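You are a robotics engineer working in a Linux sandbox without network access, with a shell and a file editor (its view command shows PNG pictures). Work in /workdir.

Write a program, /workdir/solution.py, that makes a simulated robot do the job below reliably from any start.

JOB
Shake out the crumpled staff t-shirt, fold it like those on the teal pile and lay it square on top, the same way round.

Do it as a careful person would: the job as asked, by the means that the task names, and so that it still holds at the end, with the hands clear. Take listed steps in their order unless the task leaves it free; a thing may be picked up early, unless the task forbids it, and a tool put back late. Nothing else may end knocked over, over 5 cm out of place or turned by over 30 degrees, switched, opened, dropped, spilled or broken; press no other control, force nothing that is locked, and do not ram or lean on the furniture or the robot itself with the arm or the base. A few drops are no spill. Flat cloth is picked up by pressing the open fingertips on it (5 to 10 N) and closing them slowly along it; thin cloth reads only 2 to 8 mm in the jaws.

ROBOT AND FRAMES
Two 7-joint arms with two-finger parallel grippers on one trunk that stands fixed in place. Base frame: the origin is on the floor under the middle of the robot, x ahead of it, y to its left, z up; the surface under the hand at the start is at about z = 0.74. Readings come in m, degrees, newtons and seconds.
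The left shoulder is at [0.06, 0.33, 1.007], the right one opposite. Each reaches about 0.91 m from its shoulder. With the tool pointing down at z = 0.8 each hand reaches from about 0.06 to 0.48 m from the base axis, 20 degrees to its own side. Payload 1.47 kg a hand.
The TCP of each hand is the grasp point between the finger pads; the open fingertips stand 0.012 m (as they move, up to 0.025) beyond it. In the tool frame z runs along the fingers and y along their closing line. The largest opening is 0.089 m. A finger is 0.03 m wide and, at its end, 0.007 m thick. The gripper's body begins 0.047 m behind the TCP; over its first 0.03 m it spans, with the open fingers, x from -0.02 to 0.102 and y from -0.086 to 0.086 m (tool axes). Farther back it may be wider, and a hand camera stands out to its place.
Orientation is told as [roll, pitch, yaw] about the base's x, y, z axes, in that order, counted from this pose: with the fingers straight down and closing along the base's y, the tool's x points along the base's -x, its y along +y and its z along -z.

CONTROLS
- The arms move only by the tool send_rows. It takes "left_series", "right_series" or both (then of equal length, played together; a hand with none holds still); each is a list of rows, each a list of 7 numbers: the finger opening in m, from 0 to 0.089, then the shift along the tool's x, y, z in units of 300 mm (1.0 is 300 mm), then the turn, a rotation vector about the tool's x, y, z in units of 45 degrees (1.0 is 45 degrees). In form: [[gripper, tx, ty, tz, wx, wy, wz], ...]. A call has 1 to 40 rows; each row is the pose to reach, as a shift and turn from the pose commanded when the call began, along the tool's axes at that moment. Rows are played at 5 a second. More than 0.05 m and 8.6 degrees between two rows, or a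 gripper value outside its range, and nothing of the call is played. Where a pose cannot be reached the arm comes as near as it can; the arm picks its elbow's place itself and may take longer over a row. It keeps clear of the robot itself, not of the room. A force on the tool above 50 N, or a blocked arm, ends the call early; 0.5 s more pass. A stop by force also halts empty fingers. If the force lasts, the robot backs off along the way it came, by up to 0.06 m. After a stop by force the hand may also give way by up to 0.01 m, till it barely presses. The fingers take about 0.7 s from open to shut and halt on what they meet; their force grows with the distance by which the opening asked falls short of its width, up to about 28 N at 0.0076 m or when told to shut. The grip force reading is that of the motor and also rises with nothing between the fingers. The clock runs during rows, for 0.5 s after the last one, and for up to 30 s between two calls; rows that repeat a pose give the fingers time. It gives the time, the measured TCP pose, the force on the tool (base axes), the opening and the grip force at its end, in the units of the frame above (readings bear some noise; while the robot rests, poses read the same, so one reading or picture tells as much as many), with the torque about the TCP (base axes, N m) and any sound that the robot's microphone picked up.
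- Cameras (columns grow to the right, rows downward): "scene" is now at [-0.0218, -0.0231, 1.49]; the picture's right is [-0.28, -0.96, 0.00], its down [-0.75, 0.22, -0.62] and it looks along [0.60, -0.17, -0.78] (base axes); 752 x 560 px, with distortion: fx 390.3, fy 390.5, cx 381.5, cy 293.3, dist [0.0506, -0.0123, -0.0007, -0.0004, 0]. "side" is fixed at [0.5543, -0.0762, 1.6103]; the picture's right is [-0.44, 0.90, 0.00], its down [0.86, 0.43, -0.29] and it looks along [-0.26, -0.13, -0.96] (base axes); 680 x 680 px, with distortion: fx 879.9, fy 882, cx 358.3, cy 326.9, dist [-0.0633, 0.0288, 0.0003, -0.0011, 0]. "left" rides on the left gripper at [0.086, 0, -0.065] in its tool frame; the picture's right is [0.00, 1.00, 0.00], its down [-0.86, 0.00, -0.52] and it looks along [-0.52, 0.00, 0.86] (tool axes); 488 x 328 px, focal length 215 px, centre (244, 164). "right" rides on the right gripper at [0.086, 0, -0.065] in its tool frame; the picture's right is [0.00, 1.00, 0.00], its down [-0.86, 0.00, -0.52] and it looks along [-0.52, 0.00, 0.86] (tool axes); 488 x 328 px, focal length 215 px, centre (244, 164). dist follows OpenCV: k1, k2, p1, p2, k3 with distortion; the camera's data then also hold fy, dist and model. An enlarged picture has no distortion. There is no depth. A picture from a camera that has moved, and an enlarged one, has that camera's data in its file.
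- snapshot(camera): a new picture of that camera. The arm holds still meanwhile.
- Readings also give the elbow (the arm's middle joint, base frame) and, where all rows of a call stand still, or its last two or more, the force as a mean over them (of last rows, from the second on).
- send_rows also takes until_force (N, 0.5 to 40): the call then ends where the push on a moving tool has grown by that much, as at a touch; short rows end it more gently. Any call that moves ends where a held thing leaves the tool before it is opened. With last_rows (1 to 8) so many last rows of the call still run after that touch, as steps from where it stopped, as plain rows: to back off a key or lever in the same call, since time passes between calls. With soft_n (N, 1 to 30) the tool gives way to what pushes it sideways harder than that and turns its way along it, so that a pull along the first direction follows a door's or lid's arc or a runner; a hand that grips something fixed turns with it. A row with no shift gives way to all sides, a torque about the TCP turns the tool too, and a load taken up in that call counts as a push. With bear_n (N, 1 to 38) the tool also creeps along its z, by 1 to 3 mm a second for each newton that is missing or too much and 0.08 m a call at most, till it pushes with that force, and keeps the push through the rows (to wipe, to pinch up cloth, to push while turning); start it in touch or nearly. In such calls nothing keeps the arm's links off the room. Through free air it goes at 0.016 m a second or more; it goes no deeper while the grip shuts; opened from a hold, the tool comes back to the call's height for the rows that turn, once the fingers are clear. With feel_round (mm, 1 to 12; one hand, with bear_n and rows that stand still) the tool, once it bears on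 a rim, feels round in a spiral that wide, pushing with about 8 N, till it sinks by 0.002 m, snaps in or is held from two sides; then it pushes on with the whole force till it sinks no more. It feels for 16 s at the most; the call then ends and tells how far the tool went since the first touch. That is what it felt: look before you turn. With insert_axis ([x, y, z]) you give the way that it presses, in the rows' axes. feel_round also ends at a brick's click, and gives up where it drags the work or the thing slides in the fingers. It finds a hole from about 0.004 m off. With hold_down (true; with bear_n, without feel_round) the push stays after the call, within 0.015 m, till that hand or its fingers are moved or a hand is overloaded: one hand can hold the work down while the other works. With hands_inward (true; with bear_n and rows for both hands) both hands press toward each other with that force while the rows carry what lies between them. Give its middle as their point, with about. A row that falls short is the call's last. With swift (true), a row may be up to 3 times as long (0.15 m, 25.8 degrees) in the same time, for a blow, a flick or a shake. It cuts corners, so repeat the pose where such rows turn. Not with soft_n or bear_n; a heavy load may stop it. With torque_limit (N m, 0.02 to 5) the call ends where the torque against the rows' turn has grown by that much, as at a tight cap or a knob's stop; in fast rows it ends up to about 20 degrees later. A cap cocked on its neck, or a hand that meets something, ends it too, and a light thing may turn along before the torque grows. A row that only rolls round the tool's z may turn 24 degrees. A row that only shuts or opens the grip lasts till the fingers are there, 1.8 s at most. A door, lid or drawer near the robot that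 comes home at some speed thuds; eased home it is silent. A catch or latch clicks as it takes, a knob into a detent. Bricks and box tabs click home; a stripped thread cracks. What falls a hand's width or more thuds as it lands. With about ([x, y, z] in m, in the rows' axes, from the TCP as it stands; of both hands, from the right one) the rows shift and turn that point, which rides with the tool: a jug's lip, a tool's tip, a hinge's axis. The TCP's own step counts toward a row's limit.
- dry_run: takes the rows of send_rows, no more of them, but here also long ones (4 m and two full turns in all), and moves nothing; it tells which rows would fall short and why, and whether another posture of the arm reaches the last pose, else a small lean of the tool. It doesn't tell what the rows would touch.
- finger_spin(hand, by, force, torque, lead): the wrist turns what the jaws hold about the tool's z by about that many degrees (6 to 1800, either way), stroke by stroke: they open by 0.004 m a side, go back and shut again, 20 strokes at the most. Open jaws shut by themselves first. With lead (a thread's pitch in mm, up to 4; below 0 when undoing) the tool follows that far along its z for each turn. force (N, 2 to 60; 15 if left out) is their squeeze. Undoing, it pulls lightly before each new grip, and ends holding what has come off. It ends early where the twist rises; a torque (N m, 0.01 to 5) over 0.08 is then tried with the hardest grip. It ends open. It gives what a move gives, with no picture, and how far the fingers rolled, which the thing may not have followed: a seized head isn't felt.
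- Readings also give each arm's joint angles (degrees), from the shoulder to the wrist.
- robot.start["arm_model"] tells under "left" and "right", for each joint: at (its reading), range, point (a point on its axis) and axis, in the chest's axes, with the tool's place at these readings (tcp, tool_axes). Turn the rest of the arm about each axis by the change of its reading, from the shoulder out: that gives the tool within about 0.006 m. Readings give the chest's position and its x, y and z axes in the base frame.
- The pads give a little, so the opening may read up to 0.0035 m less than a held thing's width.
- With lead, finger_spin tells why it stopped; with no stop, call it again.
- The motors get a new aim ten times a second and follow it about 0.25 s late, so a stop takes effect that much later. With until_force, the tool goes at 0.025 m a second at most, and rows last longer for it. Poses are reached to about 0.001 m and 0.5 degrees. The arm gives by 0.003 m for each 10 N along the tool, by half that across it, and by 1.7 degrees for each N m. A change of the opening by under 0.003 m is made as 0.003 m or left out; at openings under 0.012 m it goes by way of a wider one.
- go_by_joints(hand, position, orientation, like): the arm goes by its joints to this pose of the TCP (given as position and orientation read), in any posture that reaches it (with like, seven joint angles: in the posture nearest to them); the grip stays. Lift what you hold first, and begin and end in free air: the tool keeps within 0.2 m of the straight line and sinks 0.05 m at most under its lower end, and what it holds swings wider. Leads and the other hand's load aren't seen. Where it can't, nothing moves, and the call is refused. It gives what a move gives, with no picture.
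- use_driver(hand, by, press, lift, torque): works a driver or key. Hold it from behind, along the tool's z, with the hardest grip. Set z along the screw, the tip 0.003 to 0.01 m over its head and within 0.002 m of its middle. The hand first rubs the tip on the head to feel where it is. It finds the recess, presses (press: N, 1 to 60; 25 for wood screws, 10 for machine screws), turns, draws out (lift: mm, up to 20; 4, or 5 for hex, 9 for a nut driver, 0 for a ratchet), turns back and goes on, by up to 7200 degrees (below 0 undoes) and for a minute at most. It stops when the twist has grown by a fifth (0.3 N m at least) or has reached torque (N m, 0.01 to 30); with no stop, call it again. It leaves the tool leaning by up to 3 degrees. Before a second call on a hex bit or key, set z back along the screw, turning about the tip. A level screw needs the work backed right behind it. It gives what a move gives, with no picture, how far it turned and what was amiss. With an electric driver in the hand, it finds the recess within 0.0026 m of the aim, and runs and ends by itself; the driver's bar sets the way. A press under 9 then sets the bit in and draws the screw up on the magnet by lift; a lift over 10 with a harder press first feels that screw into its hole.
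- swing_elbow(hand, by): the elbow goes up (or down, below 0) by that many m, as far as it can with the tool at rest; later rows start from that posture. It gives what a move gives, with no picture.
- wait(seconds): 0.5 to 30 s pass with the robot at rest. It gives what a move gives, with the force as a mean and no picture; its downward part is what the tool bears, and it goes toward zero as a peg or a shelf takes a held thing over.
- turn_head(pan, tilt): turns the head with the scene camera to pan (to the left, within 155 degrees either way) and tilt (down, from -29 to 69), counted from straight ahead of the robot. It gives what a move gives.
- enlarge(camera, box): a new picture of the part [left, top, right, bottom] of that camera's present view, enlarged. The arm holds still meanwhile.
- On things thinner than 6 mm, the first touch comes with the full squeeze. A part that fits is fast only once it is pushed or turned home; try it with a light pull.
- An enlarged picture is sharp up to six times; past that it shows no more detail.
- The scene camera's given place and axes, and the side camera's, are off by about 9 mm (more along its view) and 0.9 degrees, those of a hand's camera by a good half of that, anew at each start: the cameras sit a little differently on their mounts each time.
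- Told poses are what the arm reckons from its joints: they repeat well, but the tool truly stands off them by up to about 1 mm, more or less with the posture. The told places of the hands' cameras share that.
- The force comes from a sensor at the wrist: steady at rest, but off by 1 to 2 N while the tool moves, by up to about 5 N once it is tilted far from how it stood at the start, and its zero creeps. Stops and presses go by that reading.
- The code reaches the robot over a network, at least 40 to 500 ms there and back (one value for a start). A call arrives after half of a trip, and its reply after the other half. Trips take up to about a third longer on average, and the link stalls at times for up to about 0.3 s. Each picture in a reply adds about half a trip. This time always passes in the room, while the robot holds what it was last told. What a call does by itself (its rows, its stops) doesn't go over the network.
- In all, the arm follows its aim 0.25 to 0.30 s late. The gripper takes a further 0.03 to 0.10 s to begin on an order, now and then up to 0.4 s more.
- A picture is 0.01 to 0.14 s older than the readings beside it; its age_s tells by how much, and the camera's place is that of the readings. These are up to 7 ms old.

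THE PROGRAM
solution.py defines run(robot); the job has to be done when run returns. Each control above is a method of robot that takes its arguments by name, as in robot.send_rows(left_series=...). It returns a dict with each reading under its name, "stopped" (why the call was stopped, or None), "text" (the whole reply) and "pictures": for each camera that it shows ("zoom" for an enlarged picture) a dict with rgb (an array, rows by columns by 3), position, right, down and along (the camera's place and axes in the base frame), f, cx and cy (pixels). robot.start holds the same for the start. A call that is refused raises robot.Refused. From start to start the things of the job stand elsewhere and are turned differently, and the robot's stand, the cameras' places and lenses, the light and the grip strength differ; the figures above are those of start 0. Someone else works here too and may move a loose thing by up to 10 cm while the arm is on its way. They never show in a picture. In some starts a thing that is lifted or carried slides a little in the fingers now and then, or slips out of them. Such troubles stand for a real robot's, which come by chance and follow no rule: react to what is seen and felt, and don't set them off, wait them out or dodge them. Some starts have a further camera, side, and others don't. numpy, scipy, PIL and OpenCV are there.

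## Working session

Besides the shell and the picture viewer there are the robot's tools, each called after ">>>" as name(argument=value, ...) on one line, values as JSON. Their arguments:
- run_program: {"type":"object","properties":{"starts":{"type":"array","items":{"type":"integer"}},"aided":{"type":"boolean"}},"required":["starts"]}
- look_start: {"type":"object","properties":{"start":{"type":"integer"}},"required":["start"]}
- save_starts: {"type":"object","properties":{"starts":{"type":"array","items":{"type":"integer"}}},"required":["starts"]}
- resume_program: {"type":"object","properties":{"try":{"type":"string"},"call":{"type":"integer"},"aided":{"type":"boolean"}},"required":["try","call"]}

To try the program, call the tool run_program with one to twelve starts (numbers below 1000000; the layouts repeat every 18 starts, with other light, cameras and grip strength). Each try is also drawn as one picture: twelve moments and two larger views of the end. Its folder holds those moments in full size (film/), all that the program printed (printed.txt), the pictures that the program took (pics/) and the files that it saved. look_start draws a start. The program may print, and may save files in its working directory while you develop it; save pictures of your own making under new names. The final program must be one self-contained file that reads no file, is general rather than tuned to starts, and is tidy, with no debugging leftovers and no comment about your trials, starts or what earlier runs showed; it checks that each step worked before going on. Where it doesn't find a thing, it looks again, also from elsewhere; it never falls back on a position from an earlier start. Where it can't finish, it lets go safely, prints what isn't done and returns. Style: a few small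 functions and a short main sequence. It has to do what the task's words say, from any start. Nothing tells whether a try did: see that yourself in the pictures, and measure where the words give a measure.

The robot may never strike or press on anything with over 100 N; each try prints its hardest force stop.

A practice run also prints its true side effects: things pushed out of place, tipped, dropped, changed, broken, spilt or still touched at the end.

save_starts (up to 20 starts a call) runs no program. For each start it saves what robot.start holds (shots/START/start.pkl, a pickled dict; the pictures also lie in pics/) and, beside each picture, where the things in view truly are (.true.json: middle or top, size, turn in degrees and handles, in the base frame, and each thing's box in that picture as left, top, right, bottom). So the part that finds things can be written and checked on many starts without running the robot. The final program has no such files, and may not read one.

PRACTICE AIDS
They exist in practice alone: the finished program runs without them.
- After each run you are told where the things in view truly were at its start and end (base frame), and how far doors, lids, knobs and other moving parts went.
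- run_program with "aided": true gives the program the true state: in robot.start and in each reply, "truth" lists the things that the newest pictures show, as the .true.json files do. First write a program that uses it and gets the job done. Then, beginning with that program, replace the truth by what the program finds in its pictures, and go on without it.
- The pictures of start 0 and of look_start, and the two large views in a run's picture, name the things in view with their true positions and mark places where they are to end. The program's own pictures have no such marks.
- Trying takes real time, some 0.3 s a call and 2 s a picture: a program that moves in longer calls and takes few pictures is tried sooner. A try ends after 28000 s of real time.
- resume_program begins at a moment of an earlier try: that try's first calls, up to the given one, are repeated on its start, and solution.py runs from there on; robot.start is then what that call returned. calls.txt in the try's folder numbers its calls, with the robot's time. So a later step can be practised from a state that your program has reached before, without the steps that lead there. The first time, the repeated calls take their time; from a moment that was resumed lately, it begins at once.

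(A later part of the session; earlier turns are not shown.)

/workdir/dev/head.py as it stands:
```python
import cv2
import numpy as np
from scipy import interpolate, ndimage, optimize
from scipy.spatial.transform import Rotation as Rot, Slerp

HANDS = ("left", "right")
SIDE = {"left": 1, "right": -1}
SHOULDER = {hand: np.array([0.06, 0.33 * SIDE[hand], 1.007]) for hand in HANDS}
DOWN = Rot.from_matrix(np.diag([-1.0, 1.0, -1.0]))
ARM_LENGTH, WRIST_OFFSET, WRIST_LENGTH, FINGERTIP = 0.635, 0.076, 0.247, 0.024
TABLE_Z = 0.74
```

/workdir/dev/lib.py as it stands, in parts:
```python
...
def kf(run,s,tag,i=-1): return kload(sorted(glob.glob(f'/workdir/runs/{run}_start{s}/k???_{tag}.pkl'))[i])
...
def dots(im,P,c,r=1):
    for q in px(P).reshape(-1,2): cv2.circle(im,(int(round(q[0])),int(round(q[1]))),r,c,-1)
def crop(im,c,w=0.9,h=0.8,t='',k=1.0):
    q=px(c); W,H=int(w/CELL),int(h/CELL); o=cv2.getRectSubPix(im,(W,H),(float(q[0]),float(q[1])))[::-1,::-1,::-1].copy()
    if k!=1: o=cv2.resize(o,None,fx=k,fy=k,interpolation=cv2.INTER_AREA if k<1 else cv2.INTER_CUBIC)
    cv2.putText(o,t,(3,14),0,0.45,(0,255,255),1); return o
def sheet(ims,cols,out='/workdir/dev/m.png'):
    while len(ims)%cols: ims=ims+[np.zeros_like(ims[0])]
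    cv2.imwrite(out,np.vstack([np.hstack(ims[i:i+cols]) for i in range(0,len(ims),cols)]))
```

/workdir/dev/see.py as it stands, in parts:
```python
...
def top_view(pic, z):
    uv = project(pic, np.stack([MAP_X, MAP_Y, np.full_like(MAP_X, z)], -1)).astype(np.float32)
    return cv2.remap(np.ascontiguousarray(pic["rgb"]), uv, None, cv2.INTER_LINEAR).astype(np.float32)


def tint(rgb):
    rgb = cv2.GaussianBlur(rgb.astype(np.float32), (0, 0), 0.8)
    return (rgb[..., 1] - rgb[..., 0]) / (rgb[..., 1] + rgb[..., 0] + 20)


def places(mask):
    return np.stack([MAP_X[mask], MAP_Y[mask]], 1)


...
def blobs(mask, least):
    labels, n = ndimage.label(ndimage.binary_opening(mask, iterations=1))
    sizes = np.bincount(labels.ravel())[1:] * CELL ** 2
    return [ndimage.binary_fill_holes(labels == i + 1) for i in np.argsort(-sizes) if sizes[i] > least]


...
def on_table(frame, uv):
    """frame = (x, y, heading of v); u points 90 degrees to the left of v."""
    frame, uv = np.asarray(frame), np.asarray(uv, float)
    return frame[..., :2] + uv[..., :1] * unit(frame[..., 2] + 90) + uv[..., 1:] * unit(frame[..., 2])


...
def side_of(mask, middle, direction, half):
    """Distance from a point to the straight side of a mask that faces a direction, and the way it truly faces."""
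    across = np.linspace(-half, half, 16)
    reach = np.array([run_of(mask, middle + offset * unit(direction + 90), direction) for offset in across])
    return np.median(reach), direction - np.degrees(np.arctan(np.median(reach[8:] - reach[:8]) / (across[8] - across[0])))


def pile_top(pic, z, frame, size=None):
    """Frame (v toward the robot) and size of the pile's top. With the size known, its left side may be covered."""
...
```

View /workdir/dev/m.png

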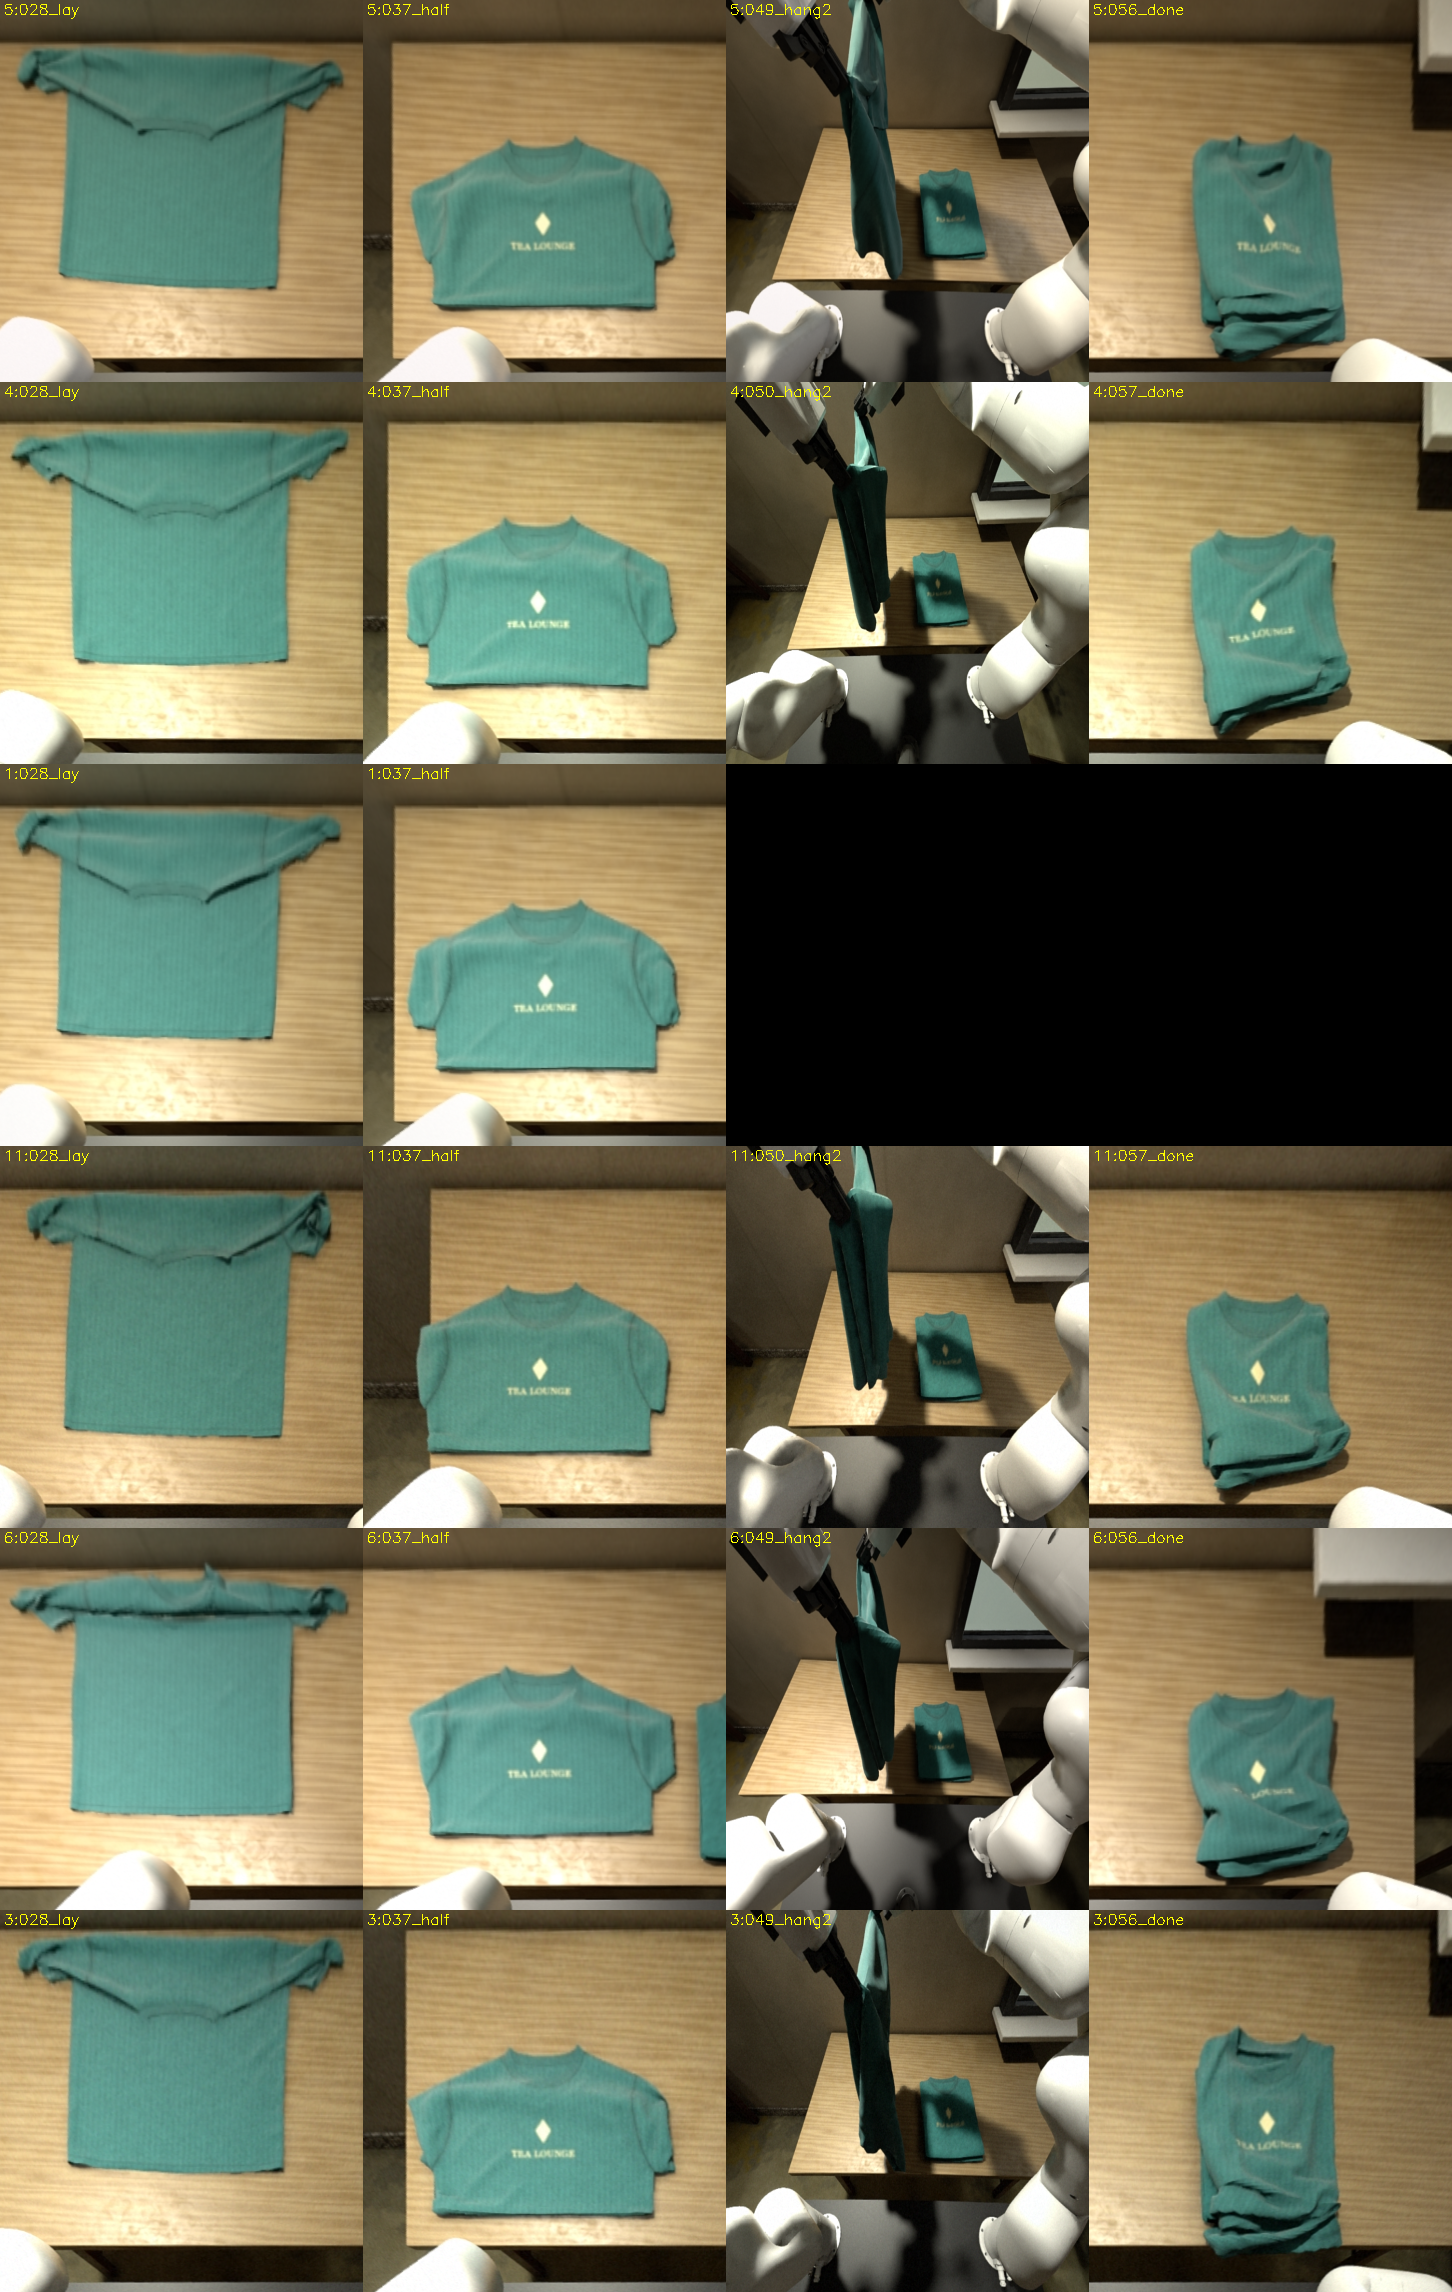

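```bash
cd /workdir && ls runs/010_start16 runs/010_start9 | grep pkl | tr '\n' ' '; grep -v "TRUE\|send_rows\|snapshot\|enlarge" runs/010_start16/log.txt | cut -c1-200 | tail -32; python3 dev/kv.py 010 "[16,9,5,4]" lay:0,rope:0,lay:1,rope:1,lay:2 "res=0.0028,w=1.0"
```

```text
k012_scene.pkl k013_lay.pkl k019_rope.pkl k028_lay.pkl k034_rope.pkl k043_lay.pkl k049_rope.pkl k058_lay.pkl k064_rope.pkl k073_exc.pkl k012_scene.pkl k013_lay.pkl k019_rope.pkl k022_exc.pkl cal [12, -19] 0.378
cal [-5, -13] 0.56
cal [4, -19] 0.465
camera [0.002, 0.009, 0.009, 0.007, -0.002, 0.004] 0.565 4
KEEP scene
scene [0.409, -0.325, 180.0] [0.264, 0.335] 0.197 0.895 0.697
KEEP lay
KEEP rope
span 0.768
KEEP lay
hem [1.177, 0.233, 170.731] 0.015756328 0.245
collar [0.489, 0.333, 345.322] 0.007192693
KEEP rope
span 0.594
KEEP lay
hem [1.232, 0.386, 205.283] 0.015412327 0.11
collar [0.592, 0.114, 32.377] 0.005856733
KEEP rope
span 0.684
KEEP lay
hem [1.148, 0.081, 143.442] 0.016780265 0.232
collar [0.655, 0.548, 307.16] 0.0049025407
KEEP rope
span 0.46
Traceback (most recent call last):
  File "solution.py", line 606, in run
    fr=spread(g,sc); fold_in_half(g,sc,fr,P); keep('half',g.look())
  File "solution.py", line 481, in spread
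    raise Setback("the shirt does not come to lie flat")
<run_path>.Setback: the shirt does not come to lie flat

KEEP exc
```

View /workdir/dev/m.png

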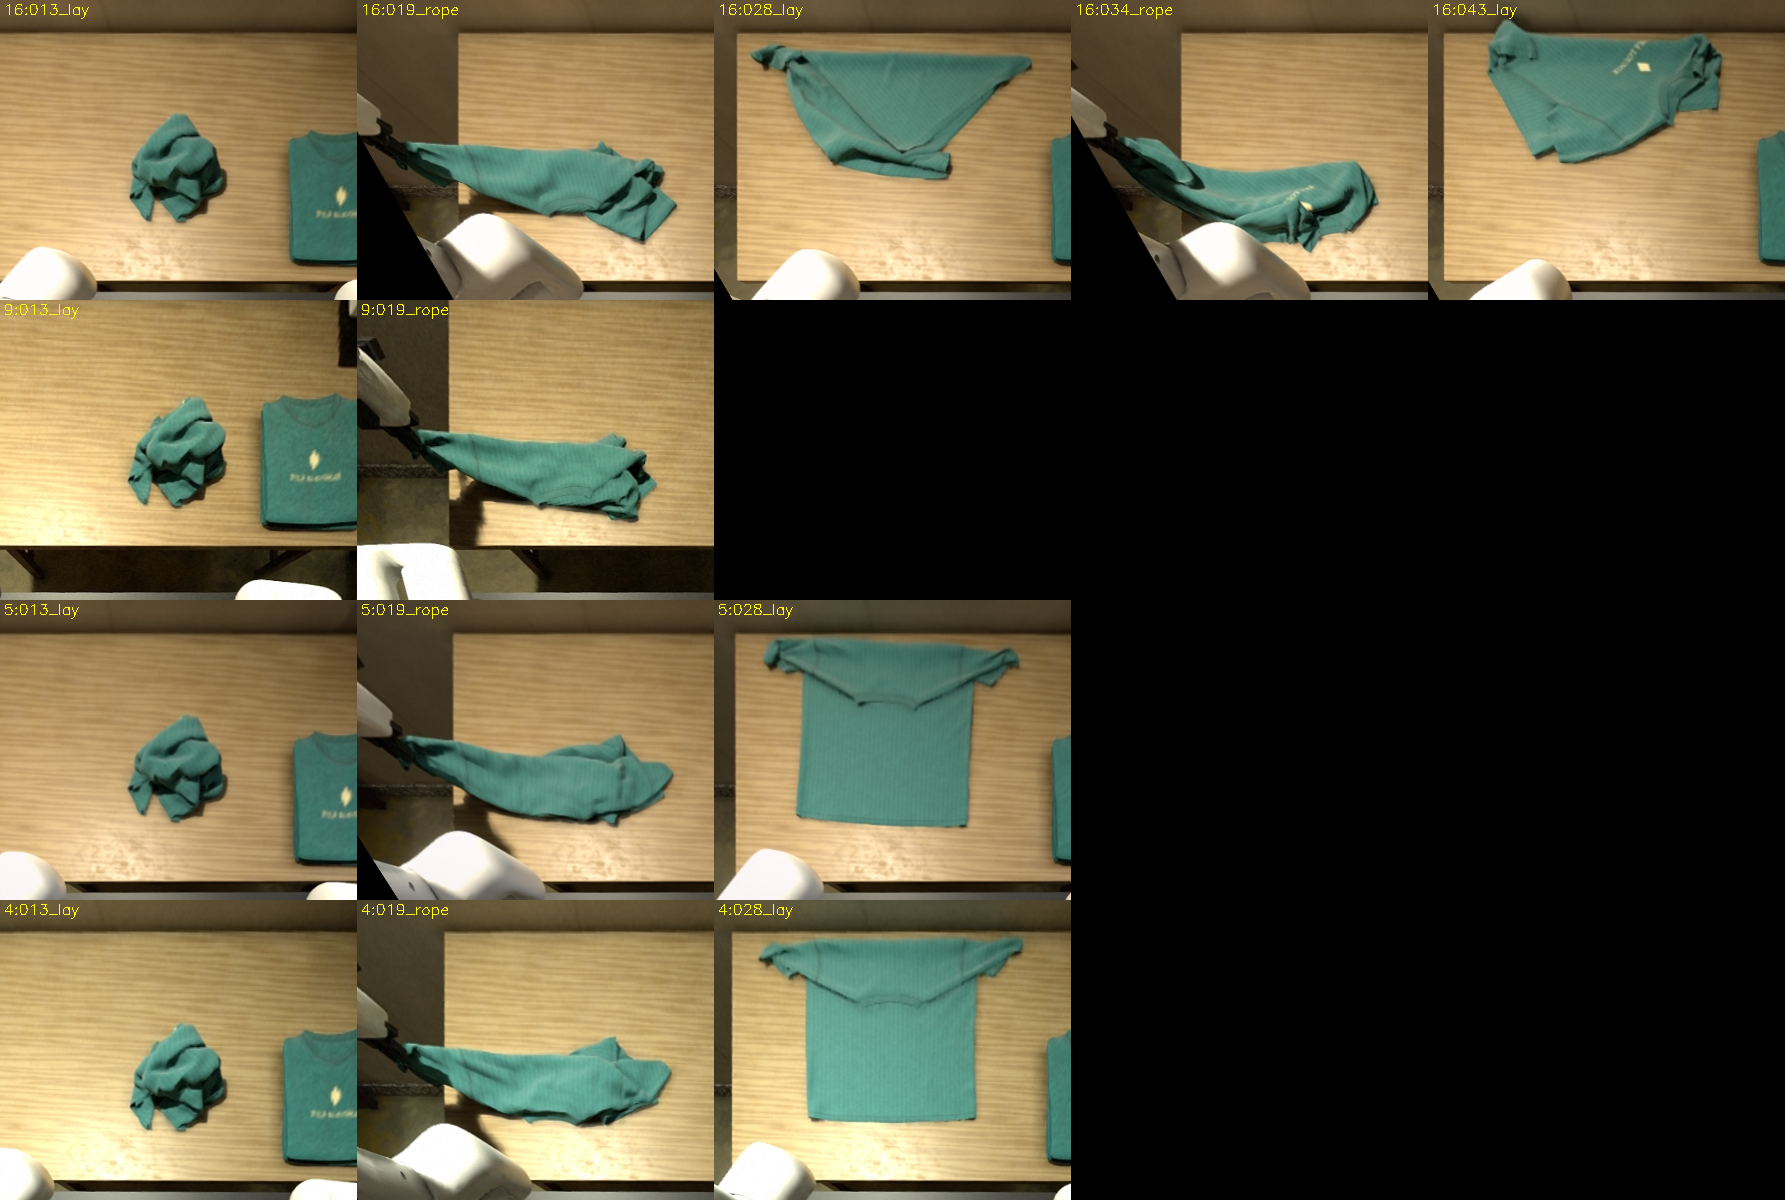

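```bash
cd /workdir && grep -H "^span\|^hem" runs/010_*/log.txt | sed 's/runs.010_//' | cut -c1-100; grep -h "span" runs/007_*/log.txt runs/006_*/log.txt | head -40 | tr '\n' ' '; cat dev/fake2.py; cat runs/010_start5/printed.txt | tail -20; ls shots | tr '\n' ' '; cat shots/5/*scene*.true.json 2>/dev/null| head -60 || ls shots/5
```

```text
start1/log.txt:span 0.656
start1/log.txt:hem [1.061, 0.152, 178.409] 0.002281468 0.396
start11/log.txt:span 0.622
start11/log.txt:hem [1.027, 0.041, 178.063] 0.002639425 0.416
start12/log.txt:span 0.599
start12/log.txt:hem [1.068, -0.076, 176.104] 0.003180864 0.424
start13/log.txt:span 0.667
start13/log.txt:hem [1.085, 0.103, 179.741] 0.0034087393 0.418
start16/log.txt:span 0.768
start16/log.txt:hem [1.177, 0.233, 170.731] 0.015756328 0.245
start16/log.txt:span 0.594
start16/log.txt:hem [1.232, 0.386, 205.283] 0.015412327 0.11
start16/log.txt:span 0.684
start16/log.txt:hem [1.148, 0.081, 143.442] 0.016780265 0.232
start16/log.txt:span 0.46
start2/log.txt:span 0.669
start2/log.txt:hem [1.056, 0.038, 175.434] 0.0030049814 0.417
start3/log.txt:span 0.651
start3/log.txt:hem [1.087, 0.092, 178.435] 0.0033630014 0.417
start4/log.txt:span 0.678
start4/log.txt:hem [1.041, 0.148, 180.322] 0.003952997 0.415
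start5/log.txt:span 0.665
start5/log.txt:hem [1.034, 0.149, 176.818] 0.0030715864 0.417
start6/log.txt:span 0.68
start6/log.txt:hem [1.033, 0.349, 179.358] 0.003238213 0.42
start8/log.txt:span 0.659
start8/log.txt:hem [1.058, -0.018, 176.057] 0.002441368 0.417
span 0.685 span 0.739 span 0.487 span 0.486 span 0.505 span 0.669 span 0.726 span 0.69 span 0.733 span 0.613 span 0.61 span 0.749 span 0.559 span 0.561 span 0.567 span 0.669 span 0.753 span 0.551 span 0.567 span 0.537 span 0.675 span 0.676 span 0.629 span 0.464 span 0.503 span 0.567 span 0.666 span 0.416 span 0.322 span 0.418 span 0.751 span 0.703 span 0.718 span 0.522 span 0.517 span 0.657 span 0.703 span 0.531 span 0.493 span 0.759 """kinematic stand-in with a painted top view: checks row limits, reach, shoulder clearance, hand distance"""
import sys; sys.path[:0]=['/workdir','/workdir/dev']
import solution as S, fake, numpy as np, cv2, pickle, glob
from scipy.spatial.transform import Rotation as Rot
def paint(poly):
    m=np.zeros(S.MAP_X.shape,np.uint8); q=np.stack([(poly[:,1]-S.MAP_Y[0,0])/S.CELL,(poly[:,0]-S.MAP_X[0,0])/S.CELL],1)
    cv2.fillPoly(m,[np.round(q).astype(np.int32)],1); return m>0
def seg(a,b,c,d):
    t=np.linspace(0,1,15)[:,None]; P=a+t*(b-a); Q=c+t*(d-c); return np.linalg.norm(P[:,None]-Q[None],axis=2).min()
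def links(h,tcp,ax):
    z=ax.apply([0,0,1]); w=tcp-0.247*z; s=S.SHOULDER[h]; o=s-w; o-=z*(o@z); j=w+0.076*o/np.linalg.norm(o)
    d=np.linalg.norm(j-s); a=(0.298**2-0.351**2+d*d)/(2*d); e=(j-s)/d; up=np.array([0,0,1.])-e*e[2]; up/=np.linalg.norm(up)
    el=s+a*e+up*np.sqrt(max(0.298**2-a*a,0))
    return [(tcp-0.05*z,w-0.04*z),(w,j),(j,el),(el,s)],d
class Check:
    def __init__(s): s.w={}
    def note(s,key,val,tag):
        if (key,tag) not in s.w or val<s.w[key,tag]: s.w[key,tag]=val
def watch(chk):
    play=S.Rig.play
    def p(self,paths,**kw):
        import inspect; names=[f.function for f in inspect.stack()]; tag=[n for n in names if n not in('p','move','together','grip','pinch','park')][0]
        for i in range(len(next(iter(paths.values())))):
            L={}
            for h in S.HANDS:
                tcp,ax=paths[h][i][:2] if h in paths else self.pose(h)
                L[h],d=links(h,tcp,ax); chk.note('reach',0.645-d,tag)
                if tcp[2]<1.15: chk.note('base',np.linalg.norm(tcp[:2]-S.SHOULDER[h][:2])-0.21,tag)
                yaw=S.heading(ax.apply([1,0,0])); chk.note('wall',self.wall-max(tcp[0]+ax.apply([x,y,-0.07])[0] for x in(-0.02,0.11) for y in(-0.086,0.086)),tag)
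            chk.note('arms',min(seg(*a,*b) for a in L['left'] for b in L['right'])-0.14,tag)
        return play(self,paths,**kw)
    S.Rig.play=p; return play
S.PILE={0:(.475,-.574),1:(.425,-.424),2:(.475,-.524),3:(.475,-.474),4:(.425,-.424),5:(.425,-.424),6:(.425,-.224),7:(.475,-.574),8:(.575,-.574),9:(.525,-.524),10:(.425,-.324),11:(.425,-.524),12:(.625,-.624),13:(.525,-.474),16:(.425,-.324),17:(.575,-.574)}
0 1 10 11 12 13 14 15 16 17 2 3 4 5 6 7 8 9 
```

```bash
cd /workdir && ls shots/5 shots/5/pics; cat shots/5/pics/*scene*.true.json | head -c 2500; echo; cat > /tmp/w/ph.py <<'E'
exec(open('/workdir/dev/lib.py').read())
ims=[]
for s in [5,4,11,6,16,3,13,9,8,12]:
    pic=kf('010',s,'scene'); z=0.779
    found=blobs(tint(top_view(pic,z))>0.06,0.01)[:2]
    pile=min(found,key=lambda m:places(m)[:,1].mean())
    fr,size=pile_top(pic,z,np.r_[places(pile).mean(0),180])
    mask=ndimage.binary_fill_holes(tint(top_view(pic,z))>0.06)
    sides=[side_of(mask,fr[:2],fr[2]+t,h)[1]-t for t,h in((-90,.12),(90,.12),(0,.1))]
    print(s,fr.round(3),size.round(3),np.round(sides,1))
    im=top_view(pic,z).astype(np.uint8); dots(im,on_table(fr,size/2*np.array([(1,1),(1,-1),(-1,1),(-1,-1)])),(255,0,0))
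    ims.append(crop(im,fr[:2],0.4,0.46,str(s),1.7))
sheet(ims,5)
E
python3 /tmp/w/ph.py
```

```text
shots/5:
pics
start.pkl

shots/5/pics:
000_left.json
000_left.png
000_left.true.json
000_right.json
000_right.png
000_right.true.json
000_scene.json
000_scene.png
000_scene.true.json
000_side.json
000_side.png
000_side.true.json
{"time_s": 0.0, "things": [{"name": "teal staff t-shirt", "centre": [0.495, 0.028, 0.782], "corners": [[0.623, 0.014, 0.751], [0.448, 0.172, 0.748], [0.38, 0.136, 0.747], [0.443, -0.092, 0.763]], "top_z": 0.869, "own_corners": [[0.47, 0.086, 0.742], [0.404, 0.037, 0.741], [0.528, -0.036, 0.741], [0.401, 0.15, 0.741]], "lies_open": 0.13, "neck": [0.522, 0.031, 0.748], "box": [346, 259, 454, 353]}, {"name": "folded teal t-shirt", "centre": [0.425, -0.424, 0.769], "size": [0.286, 0.372, 0.02], "yaw": -89.0, "tilt": 0, "foot_top_z": [0.76, 0.779], "box": [531, 283, 711, 437]}, {"name": "folded teal t-shirt", "centre": [0.431, -0.432, 0.749], "size": [0.286, 0.372, 0.02], "yaw": -91.0, "tilt": 0, "foot_top_z": [0.736, 0.762], "box": [537, 328, 704, 446]}]}
5 [  0.409  -0.426 178.509] [0.261 0.332] [179.5 180.4 177.8]
4 [  0.411  -0.427 177.615] [0.265 0.336] [179.2 179.1 176.7]
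11 [  0.407  -0.524 178.583] [0.26  0.332] [179.  180.5 177.6]
6 [  0.411  -0.223 177.914] [0.268 0.333] [181.8 180.2 175.9]
16 [  0.41   -0.325 177.987] [0.264 0.334] [180.  180.  177.3]
3 [  0.459  -0.476 177.839] [0.263 0.333] [179.1 179.9 176.8]
13 [  0.507  -0.474 178.732] [0.261 0.328] [179.2 180.4 177.8]
9 [  0.508  -0.523 177.693] [0.261 0.328] [178.7 179.9 176.9]
8 [  0.555  -0.577 177.765] [0.262 0.328] [178.2 179.6 176.2]
12 [  0.605  -0.623 178.808] [0.257 0.324] [178.8 180.  177.7]
```

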